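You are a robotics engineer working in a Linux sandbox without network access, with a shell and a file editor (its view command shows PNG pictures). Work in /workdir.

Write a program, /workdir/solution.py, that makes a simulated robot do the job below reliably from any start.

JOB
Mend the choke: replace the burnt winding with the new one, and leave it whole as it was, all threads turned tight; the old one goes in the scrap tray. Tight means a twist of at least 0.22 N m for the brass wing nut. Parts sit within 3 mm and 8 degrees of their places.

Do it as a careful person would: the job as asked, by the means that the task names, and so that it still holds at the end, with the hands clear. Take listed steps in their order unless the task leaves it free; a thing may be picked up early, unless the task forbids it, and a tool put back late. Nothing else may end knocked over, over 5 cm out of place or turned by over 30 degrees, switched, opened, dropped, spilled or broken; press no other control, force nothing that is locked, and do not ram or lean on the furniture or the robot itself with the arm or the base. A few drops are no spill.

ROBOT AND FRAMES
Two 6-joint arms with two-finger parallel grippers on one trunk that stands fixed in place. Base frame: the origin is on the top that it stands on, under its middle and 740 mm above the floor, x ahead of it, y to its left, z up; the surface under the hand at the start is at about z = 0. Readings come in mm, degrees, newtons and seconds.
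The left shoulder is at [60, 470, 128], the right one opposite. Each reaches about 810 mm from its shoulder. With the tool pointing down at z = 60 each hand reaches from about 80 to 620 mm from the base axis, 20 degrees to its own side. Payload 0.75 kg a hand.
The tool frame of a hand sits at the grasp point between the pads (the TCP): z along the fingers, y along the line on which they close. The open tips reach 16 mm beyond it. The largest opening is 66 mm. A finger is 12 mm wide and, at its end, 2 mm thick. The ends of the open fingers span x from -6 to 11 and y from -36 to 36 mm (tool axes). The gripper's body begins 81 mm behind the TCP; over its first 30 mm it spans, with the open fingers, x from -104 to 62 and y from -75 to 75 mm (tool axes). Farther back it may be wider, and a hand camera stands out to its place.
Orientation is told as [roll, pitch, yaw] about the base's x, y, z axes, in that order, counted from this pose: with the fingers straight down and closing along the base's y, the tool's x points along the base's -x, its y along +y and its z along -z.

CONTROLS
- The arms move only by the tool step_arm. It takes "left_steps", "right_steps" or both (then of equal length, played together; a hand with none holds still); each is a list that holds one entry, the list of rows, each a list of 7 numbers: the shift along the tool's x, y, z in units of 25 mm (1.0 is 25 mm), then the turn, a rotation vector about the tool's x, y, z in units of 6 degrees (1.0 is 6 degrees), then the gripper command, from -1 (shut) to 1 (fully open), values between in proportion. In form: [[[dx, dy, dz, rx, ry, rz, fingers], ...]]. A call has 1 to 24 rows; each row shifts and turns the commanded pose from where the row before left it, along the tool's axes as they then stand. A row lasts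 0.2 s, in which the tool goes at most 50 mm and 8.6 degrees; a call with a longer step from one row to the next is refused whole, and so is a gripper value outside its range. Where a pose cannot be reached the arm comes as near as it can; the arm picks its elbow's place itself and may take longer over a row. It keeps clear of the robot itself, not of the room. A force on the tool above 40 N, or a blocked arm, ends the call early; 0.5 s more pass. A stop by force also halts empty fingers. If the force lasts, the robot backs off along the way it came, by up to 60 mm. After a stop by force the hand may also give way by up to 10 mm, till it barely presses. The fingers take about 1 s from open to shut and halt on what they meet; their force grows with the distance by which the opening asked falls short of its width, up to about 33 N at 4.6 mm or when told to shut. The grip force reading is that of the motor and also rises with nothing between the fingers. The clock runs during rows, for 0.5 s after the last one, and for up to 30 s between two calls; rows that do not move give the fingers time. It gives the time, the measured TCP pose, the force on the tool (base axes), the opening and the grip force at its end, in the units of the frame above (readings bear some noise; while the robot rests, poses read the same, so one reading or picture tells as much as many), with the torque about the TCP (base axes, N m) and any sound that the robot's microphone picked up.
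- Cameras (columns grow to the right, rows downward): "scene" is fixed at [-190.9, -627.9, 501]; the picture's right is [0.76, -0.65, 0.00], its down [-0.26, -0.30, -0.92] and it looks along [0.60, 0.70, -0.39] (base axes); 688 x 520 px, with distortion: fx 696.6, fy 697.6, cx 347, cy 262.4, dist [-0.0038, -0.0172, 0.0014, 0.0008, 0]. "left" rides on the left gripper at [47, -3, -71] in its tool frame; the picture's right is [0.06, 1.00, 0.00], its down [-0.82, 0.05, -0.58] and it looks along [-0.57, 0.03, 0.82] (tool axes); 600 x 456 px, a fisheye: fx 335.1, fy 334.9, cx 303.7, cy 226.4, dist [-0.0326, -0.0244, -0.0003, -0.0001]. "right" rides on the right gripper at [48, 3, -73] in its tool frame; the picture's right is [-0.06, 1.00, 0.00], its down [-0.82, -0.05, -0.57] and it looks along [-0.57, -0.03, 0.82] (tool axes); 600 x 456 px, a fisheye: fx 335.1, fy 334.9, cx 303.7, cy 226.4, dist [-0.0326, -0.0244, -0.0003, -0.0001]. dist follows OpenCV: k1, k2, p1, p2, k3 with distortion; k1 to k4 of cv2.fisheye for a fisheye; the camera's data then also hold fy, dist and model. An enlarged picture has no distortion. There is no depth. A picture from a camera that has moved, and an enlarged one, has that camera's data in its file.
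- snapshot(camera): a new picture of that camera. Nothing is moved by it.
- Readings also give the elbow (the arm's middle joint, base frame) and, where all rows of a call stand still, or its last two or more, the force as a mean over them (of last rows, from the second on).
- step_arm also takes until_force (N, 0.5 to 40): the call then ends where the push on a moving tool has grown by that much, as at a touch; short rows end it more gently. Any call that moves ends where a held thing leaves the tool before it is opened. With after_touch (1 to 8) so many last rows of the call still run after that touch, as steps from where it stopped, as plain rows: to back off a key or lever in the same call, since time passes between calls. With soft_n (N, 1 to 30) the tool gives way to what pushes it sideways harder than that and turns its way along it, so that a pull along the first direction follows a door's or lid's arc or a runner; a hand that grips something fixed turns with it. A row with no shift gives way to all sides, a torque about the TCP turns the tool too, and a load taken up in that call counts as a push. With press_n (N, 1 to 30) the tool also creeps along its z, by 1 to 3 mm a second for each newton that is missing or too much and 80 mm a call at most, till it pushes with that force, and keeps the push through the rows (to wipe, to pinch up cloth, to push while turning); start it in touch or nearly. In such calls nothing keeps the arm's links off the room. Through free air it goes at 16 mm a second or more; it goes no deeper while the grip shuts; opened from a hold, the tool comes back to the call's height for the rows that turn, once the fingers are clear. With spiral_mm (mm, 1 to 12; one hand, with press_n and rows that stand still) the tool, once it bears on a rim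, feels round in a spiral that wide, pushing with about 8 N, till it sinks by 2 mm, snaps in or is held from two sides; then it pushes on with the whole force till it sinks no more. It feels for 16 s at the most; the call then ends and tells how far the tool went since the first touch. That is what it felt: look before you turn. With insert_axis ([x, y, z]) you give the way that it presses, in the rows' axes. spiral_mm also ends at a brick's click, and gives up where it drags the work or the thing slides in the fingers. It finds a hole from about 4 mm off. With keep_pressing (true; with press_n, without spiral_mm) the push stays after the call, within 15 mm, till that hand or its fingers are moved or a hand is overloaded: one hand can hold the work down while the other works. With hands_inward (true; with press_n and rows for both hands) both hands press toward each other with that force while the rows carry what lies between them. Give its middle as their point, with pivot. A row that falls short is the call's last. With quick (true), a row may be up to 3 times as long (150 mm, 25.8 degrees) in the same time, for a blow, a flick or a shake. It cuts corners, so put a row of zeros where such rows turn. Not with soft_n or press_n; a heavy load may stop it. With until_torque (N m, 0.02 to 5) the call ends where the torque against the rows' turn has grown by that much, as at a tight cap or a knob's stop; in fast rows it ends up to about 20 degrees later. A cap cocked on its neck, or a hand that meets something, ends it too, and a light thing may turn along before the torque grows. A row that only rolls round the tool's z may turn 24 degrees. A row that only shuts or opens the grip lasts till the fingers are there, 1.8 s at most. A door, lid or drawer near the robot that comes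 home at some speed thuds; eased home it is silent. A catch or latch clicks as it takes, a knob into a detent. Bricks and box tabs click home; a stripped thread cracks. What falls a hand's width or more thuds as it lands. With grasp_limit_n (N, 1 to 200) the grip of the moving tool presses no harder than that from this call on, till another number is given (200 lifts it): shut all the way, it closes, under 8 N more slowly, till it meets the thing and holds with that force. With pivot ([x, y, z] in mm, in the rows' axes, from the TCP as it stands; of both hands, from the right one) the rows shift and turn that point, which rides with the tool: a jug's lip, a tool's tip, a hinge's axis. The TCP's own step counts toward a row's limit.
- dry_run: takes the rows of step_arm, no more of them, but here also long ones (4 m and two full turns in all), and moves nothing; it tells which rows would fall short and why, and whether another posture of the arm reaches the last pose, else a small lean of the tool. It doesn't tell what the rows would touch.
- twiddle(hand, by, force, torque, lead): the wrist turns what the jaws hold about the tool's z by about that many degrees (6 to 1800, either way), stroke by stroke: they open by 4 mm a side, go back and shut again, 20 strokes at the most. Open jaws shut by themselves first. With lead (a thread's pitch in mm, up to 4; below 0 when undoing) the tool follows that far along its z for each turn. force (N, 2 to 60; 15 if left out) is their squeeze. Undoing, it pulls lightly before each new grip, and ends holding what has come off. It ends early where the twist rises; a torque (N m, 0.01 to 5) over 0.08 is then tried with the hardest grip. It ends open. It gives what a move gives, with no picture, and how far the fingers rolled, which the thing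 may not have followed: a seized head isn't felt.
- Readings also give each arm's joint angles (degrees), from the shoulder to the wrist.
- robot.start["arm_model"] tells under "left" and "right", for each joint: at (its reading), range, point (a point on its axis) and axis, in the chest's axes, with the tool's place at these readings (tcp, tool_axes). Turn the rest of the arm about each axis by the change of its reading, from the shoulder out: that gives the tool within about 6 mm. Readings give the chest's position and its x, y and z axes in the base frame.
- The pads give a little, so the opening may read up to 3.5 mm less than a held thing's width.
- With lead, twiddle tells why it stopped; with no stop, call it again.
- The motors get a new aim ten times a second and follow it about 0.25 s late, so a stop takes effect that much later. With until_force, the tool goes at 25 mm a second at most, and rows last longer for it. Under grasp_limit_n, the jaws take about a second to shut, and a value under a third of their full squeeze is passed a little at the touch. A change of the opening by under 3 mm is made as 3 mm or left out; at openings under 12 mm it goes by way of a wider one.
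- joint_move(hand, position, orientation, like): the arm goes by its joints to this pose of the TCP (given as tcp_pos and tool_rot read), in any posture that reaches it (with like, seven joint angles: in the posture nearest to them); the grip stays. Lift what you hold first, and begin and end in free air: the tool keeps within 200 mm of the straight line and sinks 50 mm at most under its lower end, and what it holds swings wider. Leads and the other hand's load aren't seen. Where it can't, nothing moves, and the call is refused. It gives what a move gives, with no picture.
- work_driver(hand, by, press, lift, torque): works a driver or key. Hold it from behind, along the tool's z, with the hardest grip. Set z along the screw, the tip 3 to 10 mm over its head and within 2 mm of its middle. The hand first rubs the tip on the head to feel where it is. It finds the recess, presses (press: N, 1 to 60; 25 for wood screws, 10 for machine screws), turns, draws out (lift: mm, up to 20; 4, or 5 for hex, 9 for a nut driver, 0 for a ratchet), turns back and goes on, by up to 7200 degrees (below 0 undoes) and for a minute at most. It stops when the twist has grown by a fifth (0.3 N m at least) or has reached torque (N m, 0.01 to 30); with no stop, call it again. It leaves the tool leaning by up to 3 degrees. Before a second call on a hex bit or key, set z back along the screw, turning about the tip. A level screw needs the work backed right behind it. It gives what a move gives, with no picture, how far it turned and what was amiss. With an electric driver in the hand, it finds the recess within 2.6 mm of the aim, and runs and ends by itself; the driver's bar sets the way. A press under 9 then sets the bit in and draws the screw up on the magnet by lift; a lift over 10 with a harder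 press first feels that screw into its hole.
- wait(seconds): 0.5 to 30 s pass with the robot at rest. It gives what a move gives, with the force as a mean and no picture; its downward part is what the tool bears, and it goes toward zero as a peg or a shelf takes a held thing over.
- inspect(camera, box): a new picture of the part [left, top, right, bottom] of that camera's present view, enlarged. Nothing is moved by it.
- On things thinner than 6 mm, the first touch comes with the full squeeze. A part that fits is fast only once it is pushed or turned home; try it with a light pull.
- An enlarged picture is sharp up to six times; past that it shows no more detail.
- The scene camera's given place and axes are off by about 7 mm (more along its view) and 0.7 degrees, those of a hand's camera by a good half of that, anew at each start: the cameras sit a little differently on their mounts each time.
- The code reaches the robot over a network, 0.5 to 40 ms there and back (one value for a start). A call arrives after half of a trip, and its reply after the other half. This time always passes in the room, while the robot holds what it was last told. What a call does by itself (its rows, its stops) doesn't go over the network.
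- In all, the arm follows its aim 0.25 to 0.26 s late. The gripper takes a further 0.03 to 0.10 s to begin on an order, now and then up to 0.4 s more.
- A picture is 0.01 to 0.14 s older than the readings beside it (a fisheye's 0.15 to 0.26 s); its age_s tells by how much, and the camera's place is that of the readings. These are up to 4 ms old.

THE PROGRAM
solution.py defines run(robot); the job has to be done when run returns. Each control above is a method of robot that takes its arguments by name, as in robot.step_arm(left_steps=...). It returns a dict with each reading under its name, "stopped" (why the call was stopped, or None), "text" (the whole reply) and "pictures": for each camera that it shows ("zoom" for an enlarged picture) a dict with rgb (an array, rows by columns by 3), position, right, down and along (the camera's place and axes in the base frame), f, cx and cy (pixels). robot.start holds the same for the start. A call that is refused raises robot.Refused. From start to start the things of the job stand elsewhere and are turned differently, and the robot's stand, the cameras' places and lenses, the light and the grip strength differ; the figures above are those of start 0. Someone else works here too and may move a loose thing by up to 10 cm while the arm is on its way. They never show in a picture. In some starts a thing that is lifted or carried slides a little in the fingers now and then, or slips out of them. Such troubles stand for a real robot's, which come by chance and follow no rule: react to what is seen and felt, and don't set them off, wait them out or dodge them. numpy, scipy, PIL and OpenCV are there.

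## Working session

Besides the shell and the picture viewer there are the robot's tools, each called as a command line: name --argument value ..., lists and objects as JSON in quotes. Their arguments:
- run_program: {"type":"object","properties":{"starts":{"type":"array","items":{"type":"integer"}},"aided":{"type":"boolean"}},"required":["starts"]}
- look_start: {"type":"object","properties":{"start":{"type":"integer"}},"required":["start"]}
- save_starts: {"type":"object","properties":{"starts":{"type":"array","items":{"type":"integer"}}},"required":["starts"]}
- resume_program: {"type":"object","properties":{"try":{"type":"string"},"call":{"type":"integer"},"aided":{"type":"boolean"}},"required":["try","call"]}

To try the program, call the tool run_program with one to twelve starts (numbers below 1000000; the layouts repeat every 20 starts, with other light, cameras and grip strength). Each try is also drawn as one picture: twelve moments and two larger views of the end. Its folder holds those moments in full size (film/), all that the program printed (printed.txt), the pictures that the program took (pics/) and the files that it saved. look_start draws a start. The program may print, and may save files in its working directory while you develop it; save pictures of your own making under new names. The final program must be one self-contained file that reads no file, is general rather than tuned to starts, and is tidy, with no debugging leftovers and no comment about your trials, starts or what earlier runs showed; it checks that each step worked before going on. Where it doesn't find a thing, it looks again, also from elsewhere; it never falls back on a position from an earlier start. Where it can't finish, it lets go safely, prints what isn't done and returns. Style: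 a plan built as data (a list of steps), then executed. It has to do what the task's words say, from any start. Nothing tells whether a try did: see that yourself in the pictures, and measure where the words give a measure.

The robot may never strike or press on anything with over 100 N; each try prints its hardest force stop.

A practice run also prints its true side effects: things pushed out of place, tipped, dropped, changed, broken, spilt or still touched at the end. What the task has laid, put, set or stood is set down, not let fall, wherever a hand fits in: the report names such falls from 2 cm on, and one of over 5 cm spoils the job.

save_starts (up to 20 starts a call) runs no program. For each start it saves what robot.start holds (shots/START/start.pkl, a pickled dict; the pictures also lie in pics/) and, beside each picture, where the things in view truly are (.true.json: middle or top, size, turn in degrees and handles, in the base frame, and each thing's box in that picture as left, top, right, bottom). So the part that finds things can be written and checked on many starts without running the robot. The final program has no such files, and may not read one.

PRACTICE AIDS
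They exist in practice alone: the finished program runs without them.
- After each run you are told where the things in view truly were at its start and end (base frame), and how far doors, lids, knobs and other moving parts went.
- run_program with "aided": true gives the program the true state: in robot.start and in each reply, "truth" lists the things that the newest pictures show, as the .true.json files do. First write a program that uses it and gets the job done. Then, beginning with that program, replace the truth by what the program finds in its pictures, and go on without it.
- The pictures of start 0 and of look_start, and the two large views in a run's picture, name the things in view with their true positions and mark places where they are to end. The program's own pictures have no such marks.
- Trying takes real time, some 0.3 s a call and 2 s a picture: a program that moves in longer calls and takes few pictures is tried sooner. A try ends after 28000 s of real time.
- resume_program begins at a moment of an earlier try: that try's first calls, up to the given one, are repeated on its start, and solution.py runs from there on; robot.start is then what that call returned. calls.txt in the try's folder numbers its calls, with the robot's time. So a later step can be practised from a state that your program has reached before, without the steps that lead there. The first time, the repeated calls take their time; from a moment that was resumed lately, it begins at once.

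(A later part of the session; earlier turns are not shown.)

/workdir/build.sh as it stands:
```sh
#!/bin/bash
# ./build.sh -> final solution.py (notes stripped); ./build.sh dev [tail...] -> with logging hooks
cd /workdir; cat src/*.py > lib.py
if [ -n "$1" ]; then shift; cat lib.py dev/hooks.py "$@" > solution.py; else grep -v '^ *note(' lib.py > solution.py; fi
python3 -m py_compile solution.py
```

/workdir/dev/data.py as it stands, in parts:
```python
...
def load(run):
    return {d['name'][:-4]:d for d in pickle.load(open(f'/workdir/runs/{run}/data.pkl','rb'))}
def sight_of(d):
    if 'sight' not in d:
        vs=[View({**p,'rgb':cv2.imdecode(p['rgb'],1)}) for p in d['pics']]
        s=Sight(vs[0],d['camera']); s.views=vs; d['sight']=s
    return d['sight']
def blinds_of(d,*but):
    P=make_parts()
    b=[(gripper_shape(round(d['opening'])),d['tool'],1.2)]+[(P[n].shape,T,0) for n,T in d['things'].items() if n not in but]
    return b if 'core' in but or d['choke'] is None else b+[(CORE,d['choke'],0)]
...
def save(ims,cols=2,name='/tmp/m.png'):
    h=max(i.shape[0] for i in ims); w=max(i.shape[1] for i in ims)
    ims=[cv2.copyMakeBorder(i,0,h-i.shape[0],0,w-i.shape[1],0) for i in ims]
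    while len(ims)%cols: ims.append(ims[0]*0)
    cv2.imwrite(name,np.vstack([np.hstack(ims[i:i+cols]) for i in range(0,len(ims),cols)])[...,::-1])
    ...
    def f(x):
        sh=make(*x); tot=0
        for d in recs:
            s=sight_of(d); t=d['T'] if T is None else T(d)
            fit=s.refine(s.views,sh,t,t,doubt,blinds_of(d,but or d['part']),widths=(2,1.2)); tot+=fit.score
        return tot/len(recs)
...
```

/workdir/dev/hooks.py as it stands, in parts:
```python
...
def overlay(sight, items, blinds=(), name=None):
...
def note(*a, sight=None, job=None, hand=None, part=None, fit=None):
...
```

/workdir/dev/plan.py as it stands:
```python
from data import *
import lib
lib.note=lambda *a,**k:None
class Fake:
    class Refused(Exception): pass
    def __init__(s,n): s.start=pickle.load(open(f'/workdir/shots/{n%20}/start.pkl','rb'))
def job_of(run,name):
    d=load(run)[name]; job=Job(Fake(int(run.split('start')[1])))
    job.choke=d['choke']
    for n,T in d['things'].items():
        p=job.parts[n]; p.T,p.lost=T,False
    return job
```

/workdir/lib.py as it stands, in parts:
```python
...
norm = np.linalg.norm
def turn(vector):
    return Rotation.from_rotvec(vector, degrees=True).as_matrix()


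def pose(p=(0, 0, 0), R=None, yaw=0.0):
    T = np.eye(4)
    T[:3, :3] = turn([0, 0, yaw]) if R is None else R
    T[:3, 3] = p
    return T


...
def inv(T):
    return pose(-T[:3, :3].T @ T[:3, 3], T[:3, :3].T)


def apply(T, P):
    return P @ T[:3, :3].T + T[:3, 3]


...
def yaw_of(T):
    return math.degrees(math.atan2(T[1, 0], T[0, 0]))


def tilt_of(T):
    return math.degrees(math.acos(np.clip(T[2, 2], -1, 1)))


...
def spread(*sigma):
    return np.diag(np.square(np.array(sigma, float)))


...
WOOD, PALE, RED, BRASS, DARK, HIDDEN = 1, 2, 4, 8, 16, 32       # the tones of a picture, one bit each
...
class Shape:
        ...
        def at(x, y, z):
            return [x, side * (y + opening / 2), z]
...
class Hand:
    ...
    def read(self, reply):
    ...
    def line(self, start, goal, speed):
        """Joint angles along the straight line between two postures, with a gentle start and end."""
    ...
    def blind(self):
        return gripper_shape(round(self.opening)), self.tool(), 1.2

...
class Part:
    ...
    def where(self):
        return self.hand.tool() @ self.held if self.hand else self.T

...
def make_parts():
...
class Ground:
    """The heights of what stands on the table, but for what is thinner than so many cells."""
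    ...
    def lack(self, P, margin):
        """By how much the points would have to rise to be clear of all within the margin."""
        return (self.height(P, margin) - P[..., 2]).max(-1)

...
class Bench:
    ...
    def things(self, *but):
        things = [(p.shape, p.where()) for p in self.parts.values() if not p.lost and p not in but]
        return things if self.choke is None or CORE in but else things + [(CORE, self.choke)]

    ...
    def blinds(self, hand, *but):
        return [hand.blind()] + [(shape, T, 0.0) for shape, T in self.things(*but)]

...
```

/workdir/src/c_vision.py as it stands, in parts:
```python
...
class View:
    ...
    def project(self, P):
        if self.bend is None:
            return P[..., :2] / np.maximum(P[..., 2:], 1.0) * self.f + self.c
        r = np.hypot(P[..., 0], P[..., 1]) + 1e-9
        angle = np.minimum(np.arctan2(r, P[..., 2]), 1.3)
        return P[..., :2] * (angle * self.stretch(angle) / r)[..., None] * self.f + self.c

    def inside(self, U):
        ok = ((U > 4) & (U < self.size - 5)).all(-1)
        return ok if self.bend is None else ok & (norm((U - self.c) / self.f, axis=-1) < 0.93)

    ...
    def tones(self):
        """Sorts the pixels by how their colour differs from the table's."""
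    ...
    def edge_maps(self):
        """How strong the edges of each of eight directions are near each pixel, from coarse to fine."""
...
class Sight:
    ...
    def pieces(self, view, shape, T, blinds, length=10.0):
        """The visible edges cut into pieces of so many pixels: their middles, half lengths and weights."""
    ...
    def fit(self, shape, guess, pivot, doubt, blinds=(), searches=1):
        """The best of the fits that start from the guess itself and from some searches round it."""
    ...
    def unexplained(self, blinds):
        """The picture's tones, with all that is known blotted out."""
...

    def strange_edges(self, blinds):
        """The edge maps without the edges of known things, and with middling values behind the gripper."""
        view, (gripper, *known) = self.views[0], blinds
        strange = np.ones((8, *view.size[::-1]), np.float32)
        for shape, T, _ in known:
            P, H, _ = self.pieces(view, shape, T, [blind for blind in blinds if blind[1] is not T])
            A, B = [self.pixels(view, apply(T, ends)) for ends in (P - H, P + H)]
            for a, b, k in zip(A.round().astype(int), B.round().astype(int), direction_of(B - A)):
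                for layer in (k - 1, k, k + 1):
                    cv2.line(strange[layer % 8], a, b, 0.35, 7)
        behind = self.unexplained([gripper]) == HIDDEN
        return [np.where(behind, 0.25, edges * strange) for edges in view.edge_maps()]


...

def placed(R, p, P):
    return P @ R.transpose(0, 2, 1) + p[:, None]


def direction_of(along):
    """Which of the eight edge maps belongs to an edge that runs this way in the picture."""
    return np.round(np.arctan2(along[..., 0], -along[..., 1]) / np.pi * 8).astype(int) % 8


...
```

View /tmp/m.png

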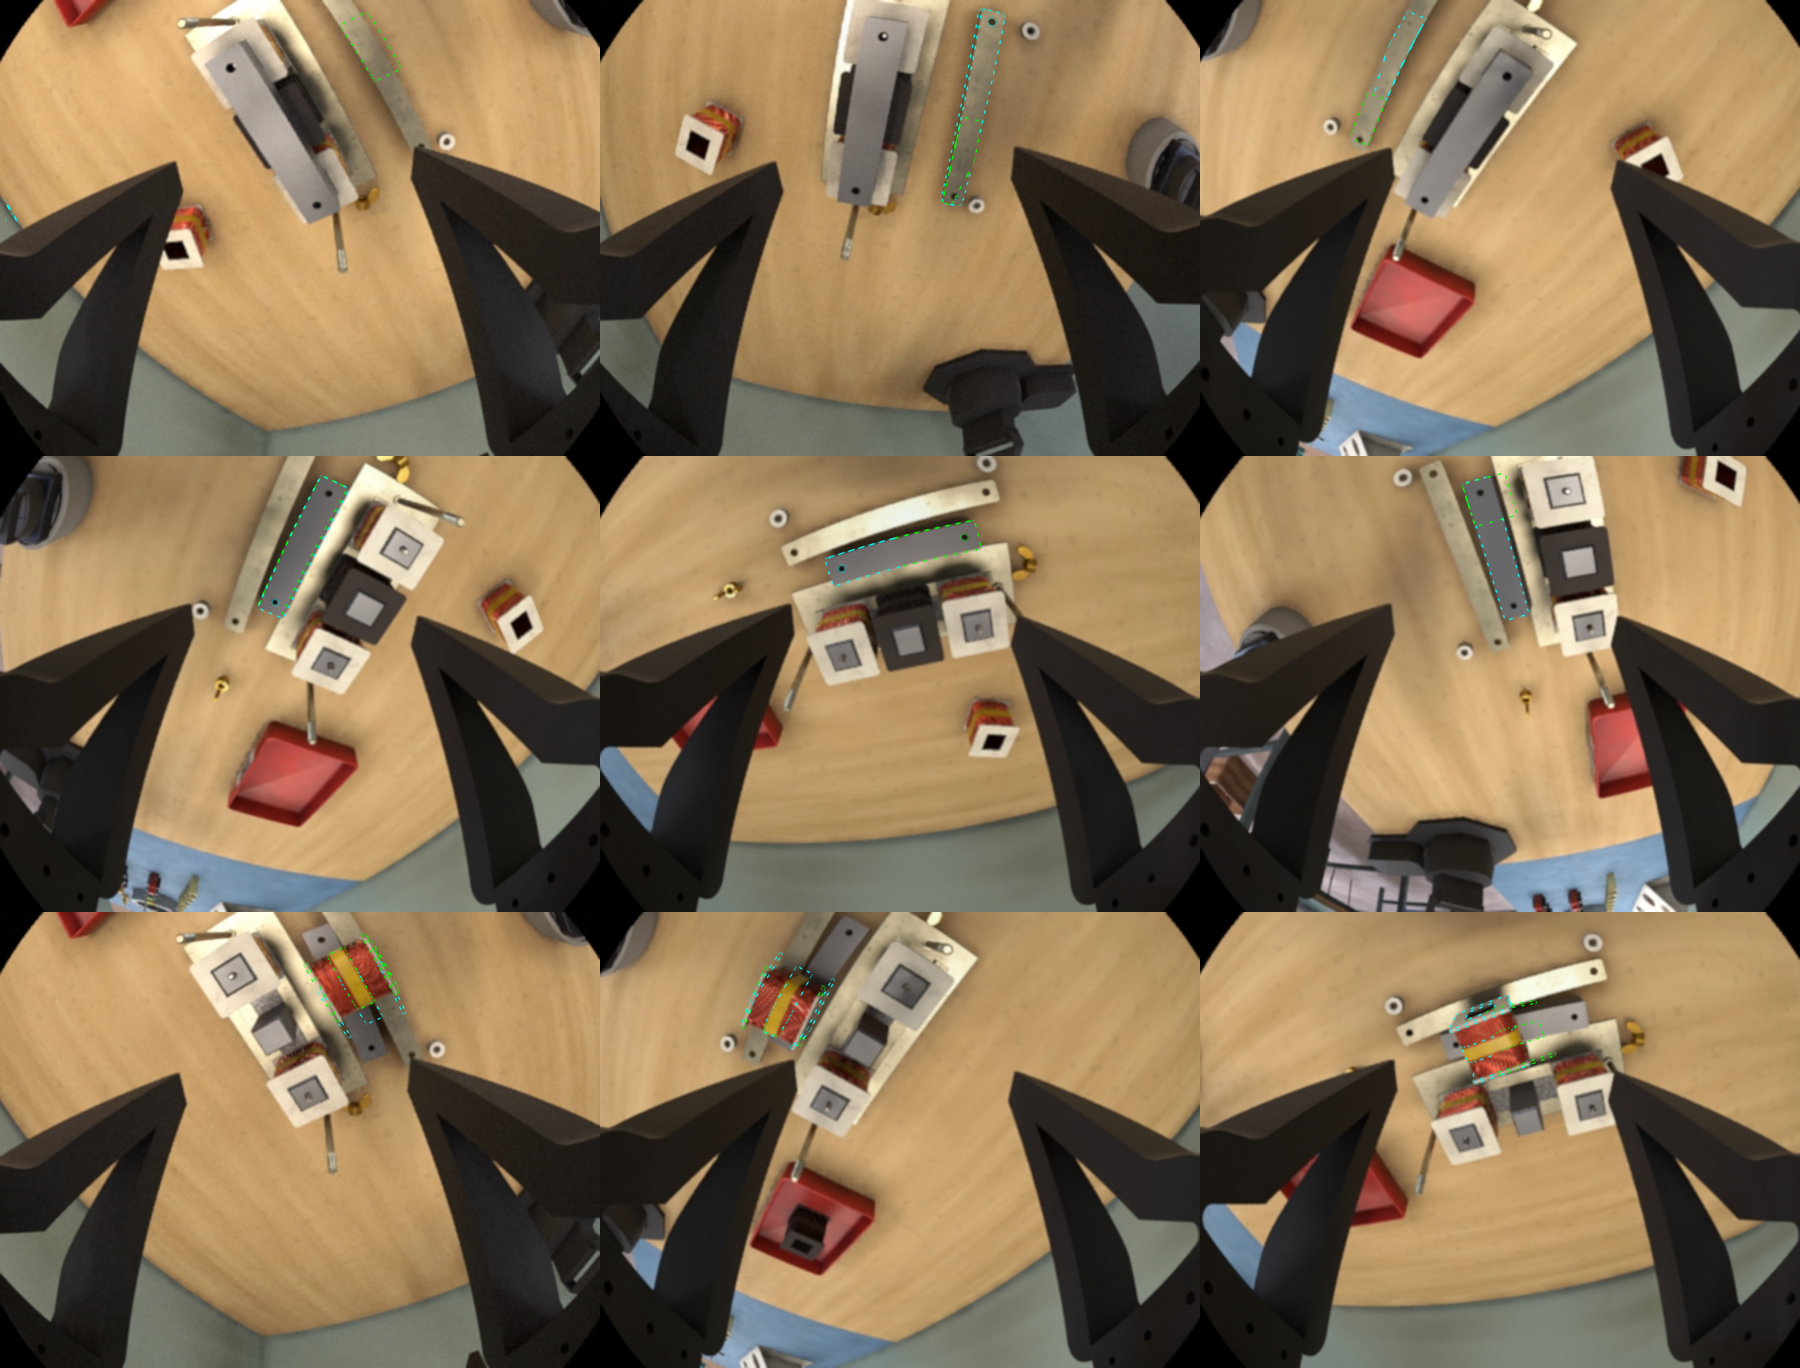

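```bash
cd /workdir && cat dev/ed.py && python3 - <<'E'
import sys; sys.path.insert(0,'dev')
from ed import Ed
s=open('src/c_vision.py').read()
a=s.index("    def strange_edges(self, blinds):"); b=s.index("def placed(R, p, P):")
new='''
class Evidence:
    """What a picture says for or against points and edges that would belong to none of the known things."""

    def __init__(self, sight, blinds):
        self.view, self.back = sight.views[0], inv(sight.camera)
        self.eye, self.tones = sight.camera[:3, 3], self.view.tones()
        self.known = sight.unexplained(blinds) == HIDDEN
        self.depth = np.full(self.known.shape, np.inf, np.float32)
        depth, strange = self.depth.copy(), np.ones((8, *self.known.shape), np.float32)
        for shape, T, _ in blinds[1:]:
            _, pixel, seen = self.pixels(apply(T, shape.points))
            np.minimum.at(depth, pixel, np.where(seen, norm(apply(T, shape.points) - self.eye, axis=1) + 20, np.inf))
            P, H, _ = sight.pieces(self.view, shape, T, [blind for blind in blinds if blind[1] is not T])
            A, B = [sight.pixels(self.view, apply(T, ends)) for ends in (P - H, P + H)]
            for a, b, k in zip(A.round().astype(int), B.round().astype(int), direction_of(B - A)):
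                for layer in (k - 1, k, k + 1):
                    cv2.line(strange[layer % 8], a, b, 0.35, 7)
        self.depth[self.known] = cv2.erode(depth, np.ones((11, 11)))[self.known]
        self.depth[sight.unexplained(blinds[:1]) == HIDDEN] = 0
        self.edges = [edges * strange - 0.25 for edges in self.view.edge_maps()]

    def pixels(self, P):
        """Where the points fall in the picture, their pixels, and whether they can be seen."""
        Q = apply(self.back, P)
        U = self.view.project(Q)
        pixel = tuple(np.moveaxis(U.round().astype(int).clip(0, self.view.size - 1), -1, 0)[::-1])
        return U, pixel, self.view.inside(U) & (norm(Q, axis=-1) < self.depth[pixel])

    def by_tones(self, P, tones):
        _, pixel, seen = self.pixels(P)
        return (seen * np.where(self.tones[pixel] & tones > 0, 1 - 0.7 * self.known[pixel], -1)).mean(1)

    def by_edges(self, A, B, normals, scale):
        (U, pixel, seen), V = self.pixels(A), self.view.project(apply(self.back, B))
        front = np.logical_or(*[((self.eye - A) * normal).sum(2) > 0 for normal in normals])
        return (self.edges[scale][(direction_of(V - U), *pixel)] * seen * front).sum(1) / (front.sum(1) + 1)


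class Rummage:
    """The search for a shape that lies anyhow: on its side, leaning, or on other things.  Random poses are
    laid on the ground, and those that agree best with all the evidence are bred.  Poses are kept as arrays:
    R of the shape's axes and p of its middle."""

    def __init__(self, evidence, shape, ground):
        self.evidence, self.shape, self.ground = evidence, shape, ground
        self.rng = np.random.default_rng(len(evidence))
        skin = np.vstack([np.c_[solid.skin - shape.middle, np.full(len(solid.skin), solid.tone)] for solid in shape.solids])
        skin = self.rng.choice(skin, 40, replace=False)
        self.skin, self.tone = skin[:, :3], skin[:, 3].astype(int)
        E = shape.edges[shape.edges[:, 12] > 0]
        length = np.r_[0, np.cumsum(norm(E[:, 3:6] - E[:, :3], axis=1))]
        k, share = np.divmod(np.interp((np.arange(90) + 0.5) / 90 * length[-1], length, np.arange(len(length))), 1)
        E = E[k.astype(int)]
        run, self.normals = E[:, 3:6] - E[:, :3], (E[:, 6:9], E[:, 9:12])
        self.edge, self.run = E[:, :3] + run * share[:, None] - shape.middle, run / norm(run, axis=1)[:, None]

    def scatter(self, last, n=10000):
        """Poses on the ground, most of them near the last one, and their scores."""
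        rng = self.rng
        p = np.where(rng.random((n, 1)) < 0.6, apply(last, self.shape.middle) + rng.normal(size=(n, 3)) * [50, 50, 0],
                     rng.uniform([110, -440, 0], [660, 440, 0], (n, 3)))
        yaw = np.where(rng.random(n) < 0.4, yaw_of(last) + 12 * rng.normal(size=n), rng.uniform(0, 360, n))
        tilt = rng.normal(size=(n, 2)) * rng.choice([0, 8, 30], (n, 2)) + rng.choice([0, 0, 90], (n, 1)) * [1, 0]
        R = Rotation.from_euler('xyz', np.c_[tilt, yaw], degrees=True).as_matrix()
        p[:, 2] += self.ground.lack(placed(R, p, self.skin), 0)
        return R, p, sum(e.by_tones(placed(R, p, self.skin[:12]), self.tone[:12]) for e in self.evidence)

    def score(self, R, p, scale):
        P, A, B = [placed(R, p, points) for points in (self.skin, self.edge, self.edge + self.run)]
        normals, sunk = [placed(R, 0 * p, normal) for normal in self.normals], self.ground.lack(P, 0)
        return (sum(e.by_edges(A, B, normals, scale) + 0.3 * e.by_tones(P, self.tone) for e in self.evidence)
                - 0.02 * (sunk - 3).clip(0) + 0.005 * sunk.clip(None, 0))

    def breed(self, R, p, score, keep, step, scale):
        """Variations on the best poses, each of another kind, and their scores."""
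        order, size = np.argsort(-score)[:30000], np.ptp(self.shape.points, axis=0)
        kind = np.c_[p[order] / (8 + size[0] / 16), 5 * R[order, :, 0] * np.sign(R[order, :1, 0]), 2 * abs(R[order, 2, 2])]
        best = order[np.sort(np.unique(kind.round(), axis=0, return_index=True)[1])[:keep]]
        parents = np.tile(best, max(2, 3000 // keep))
        D = self.rng.normal(size=(len(parents), 6)) * self.rng.uniform(0, step, (len(parents), 1))
        D[:len(best)] = 0
        p = p[parents] + np.einsum('nij,nj->ni', R[parents], D[:, :3] * (2 + size / 20))
        R = R[parents] @ turn(np.degrees(D[:, 3:] * 5 / [size[1], size[0], size[0]]))
        return R, p, self.score(R, p, scale)

    def poses(self, last, count=4):
        R, p, score = map(np.concatenate, zip(*[self.scatter(last) for _ in range(24)]))
        for stage in [(4000, 2, 0), (1000, 2, 0)] + [(250, 1.5, 0)] * 4 + [(100, 0.8, 1)] * 4 + [(50, 0.4, 2)] * 3:
            R, p, score = self.breed(R, p, score, *stage)
        best = []
        for i in np.argsort(-score):
            if len(best) < count and all(norm(p[i] - p[k]) > self.shape.radius / 4
                                         or abs(R[i].T @ R[k]).diagonal().min() < 0.96 for k in best):
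                best.append(i)
        note('  rummage', score[best], p[best].round())
        return [pose(p[i], R[i]) @ pose(-self.shape.middle) for i in best]


'''
open('src/c_vision.py','w').write(s[:a]+new+s[b:])
E
./build.sh dev dev/drops.py
cat > dev/t8.py <<'E'
from plan import *
import time
lib.note=lambda *a,**k: print(*[x for x in a if not (hasattr(x,'ndim') and x.ndim==2)]) if 'rummage' in a[0] else None
def looks(run): return pickle.load(open(f'/workdir/runs/{run}/looks.pkl','rb'))
def diff(shape,A,B):
    return norm(apply(A,shape.middle)-apply(B,shape.middle)), np.degrees(np.arccos(abs(A[:3,:3].T@B[:3,:3]).diagonal().min().clip(0,1)))
P=make_parts()
if __name__=='__main__':
  ims=[]
  for arg in sys.argv[1:]:
    if 'start' in arg: L=looks(arg); continue
    i=int(arg); D=L[i:i+3]; d=D[0]; pn=d['part']; sh=P[pn].shape; t=time.time()
    E=[Evidence(sight_of(d),blinds_of(d,pn)) for d in D]
    g=Ground([(a,b) for a,b,_ in blinds_of(d,pn)[1:]],5)
    F=Rummage(E,sh,g).poses(d['last'])
    print(i,pn,'%.1fs'%(time.time()-t),d['tr'] and (d['tr'][0].round(),d['tr'][1]['tilt']))
    for T in F:
        fits=[sight_of(d).fit(sh,T,pose(apply(T,sh.middle)),spread(2,2,2,2,2,2),blinds_of(d,pn),0) for d in D]
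        print('   ',np.array([f.score for f in fits]),apply(T,sh.middle).round(),'yaw %.0f tilt %.0f'%(yaw_of(T),tilt_of(T)))
    ims.append(overlay(sight_of(D[1]),[(sh,F[0])],blinds_of(D[1],pn))[:456])
  save(ims,3)
E
cd dev && python3 t8.py 021_start60 0 3 6 9 12 15 19 021_start53 26 29 32
```

```text
class Ed:
    def __init__(s,p): s.p='/workdir/'+p; s.s=open(s.p).read()
    def rep(s,a,b):
        assert s.s.count(a)==1,(s.s.count(a),a)
        s.s=s.s.replace(a,b)
    def between(s,a,b,new):
        i=s.s.index(a); j=s.s.index(b,i) if b else len(s.s); s.s=s.s[:i]+new+s.s[j:]
    def __enter__(s): return s
    def __exit__(s,e,*a):
        if e is None: open(s.p,'w').write(s.s)
  rummage [1.85 1.74 1.73 1.7 ]
0 left nut 7.2s (array([287., 109.,   7.]), 90)
    [0.93 0.86 0.85] [287. 109.   7.] yaw -21 tilt 87
    [0.85 0.86 0.83] [287. 110.   5.] yaw -22 tilt 94
    [0.82 0.88 0.74] [287. 110.   7.] yaw -20 tilt 103
    [0.71 0.8  0.68] [287. 110.   4.] yaw -18 tilt 111
  rummage [1.09 1.06 1.05 1.03]
3 left bush 7.0s (array([430., 203.,   5.]), 180)
    [0.47 0.18 0.32] [280.  81.  13.] yaw 29 tilt 84
    [0.37 0.39 0.26] [274.  72.  14.] yaw -114 tilt 97
    [0.47 0.38 0.37] [278.  78.  13.] yaw -118 tilt 96
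    [0.48 0.18 0.31] [279.  80.  13.] yaw 72 tilt 84
  rummage [1.21 1.21 1.2  1.2 ]
6 left bush 6.6s (array([300.,  56., 110.]), 0)
    [0.75 0.53 0.72] [300.  56. 109.] yaw 175 tilt 11
    [0.73 0.48 0.63] [300.  56. 108.] yaw -83 tilt 17
    [0.74 0.51 0.73] [300.  56. 109.] yaw -111 tilt 12
    [0.79 0.55 0.75] [301.  57. 109.] yaw -156 tilt 8
  rummage [1.57 1.42 1.41 1.39]
9 bar 7.2s (array([220.,  -2.,   5.]), 0)
    [0.75 0.81 0.68] [221.   0.   6.] yaw -87 tilt 12
    [0.8  0.77 0.81] [219.   1.  10.] yaw -86 tilt 167
    [0.53 0.63 0.62] [219.  -1.   8.] yaw -87 tilt 142
    [0.73 0.77 0.69] [222. -31.   9.] yaw -86 tilt 7
  rummage [1.91 1.82 1.61 1.61]
12 yoke 7.1s (array([251.,   4.,  13.]), 11)
    [0.68 0.76 0.82] [248.   4.  10.] yaw 91 tilt 90
    [0.85 0.69 0.91] [248.   4.   8.] yaw 91 tilt 3
    [0.86 0.89 0.87] [253.   4.  21.] yaw -90 tilt 156
    [0.71 0.81 0.78] [248.   7.  23.] yaw -90 tilt 89
  rummage [0.7  0.57 0.54 0.53]
15 new winding 6.9s (array([237., -14.,  45.]), 90)
    [0.59 0.62 0.67] [238. -15.  47.] yaw -90 tilt 84
    [0.62 0.58 0.54] [235. -16.  56.] yaw -92 tilt 80
    [0.49 0.46 0.47] [233. -13.  48.] yaw 1 tilt 94
    [0.56 0.5  0.57] [234. -15.  48.] yaw -1 tilt 6
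  rummage [1.42 1.39 1.16 0.92]
19 new winding 6.8s (array([316.,  -7., 108.]), 2)
    [0.69 0.76 0.75] [428. -31.  21.] yaw 115 tilt 5
    [0.77 0.8  0.78] [427. -34.  22.] yaw -160 tilt 5
    [0.7  0.77 0.69] [421. -29.  28.] yaw 108 tilt 6
    [0.62 0.67 0.73] [423. -31.  31.] yaw -166 tilt 10
  rummage [0.6  0.56 0.56 0.45]
26 bar 6.7s (array([369.,  62., 101.]), 0)
    [0.84 0.85 0.84] [333.  65.   8.] yaw -92 tilt 6
    [0.86 0.91 0.83] [332.  66.  12.] yaw -91 tilt 19
    [0.58 0.45 0.31] [335.  65.  24.] yaw -91 tilt 104
    [0.52 0.53 0.38] [334.  76.  32.] yaw -95 tilt 105
  rummage [1.14 1.11 1.03 1.03]
29 yoke 6.7s (array([369.,  62.,  85.]), 0)
    [0.9  0.   0.82] [220.  65.  21.] yaw -101 tilt 71
    [0.8  0.   0.69] [228.  72.  37.] yaw -111 tilt 72
    [0.8  0.   0.54] [219.  64.  16.] yaw -101 tilt 23
    [0.93 0.   0.88] [218.  70.  12.] yaw -96 tilt 78
  rummage [0.25 0.2  0.19 0.18]
32 new winding 6.6s (array([535.,  54.,  23.]), 0)
    [0.39 0.5  0.54] [380.  65. 136.] yaw 179 tilt 14
    [0.32 0.58 0.35] [ 461. -297.   31.] yaw 175 tilt 40
    [0.28 0.69 0.25] [ 466. -306.   25.] yaw -179 tilt 38
    [0.28 0.   0.29] [ 473. -298.   27.] yaw -178 tilt 39
```

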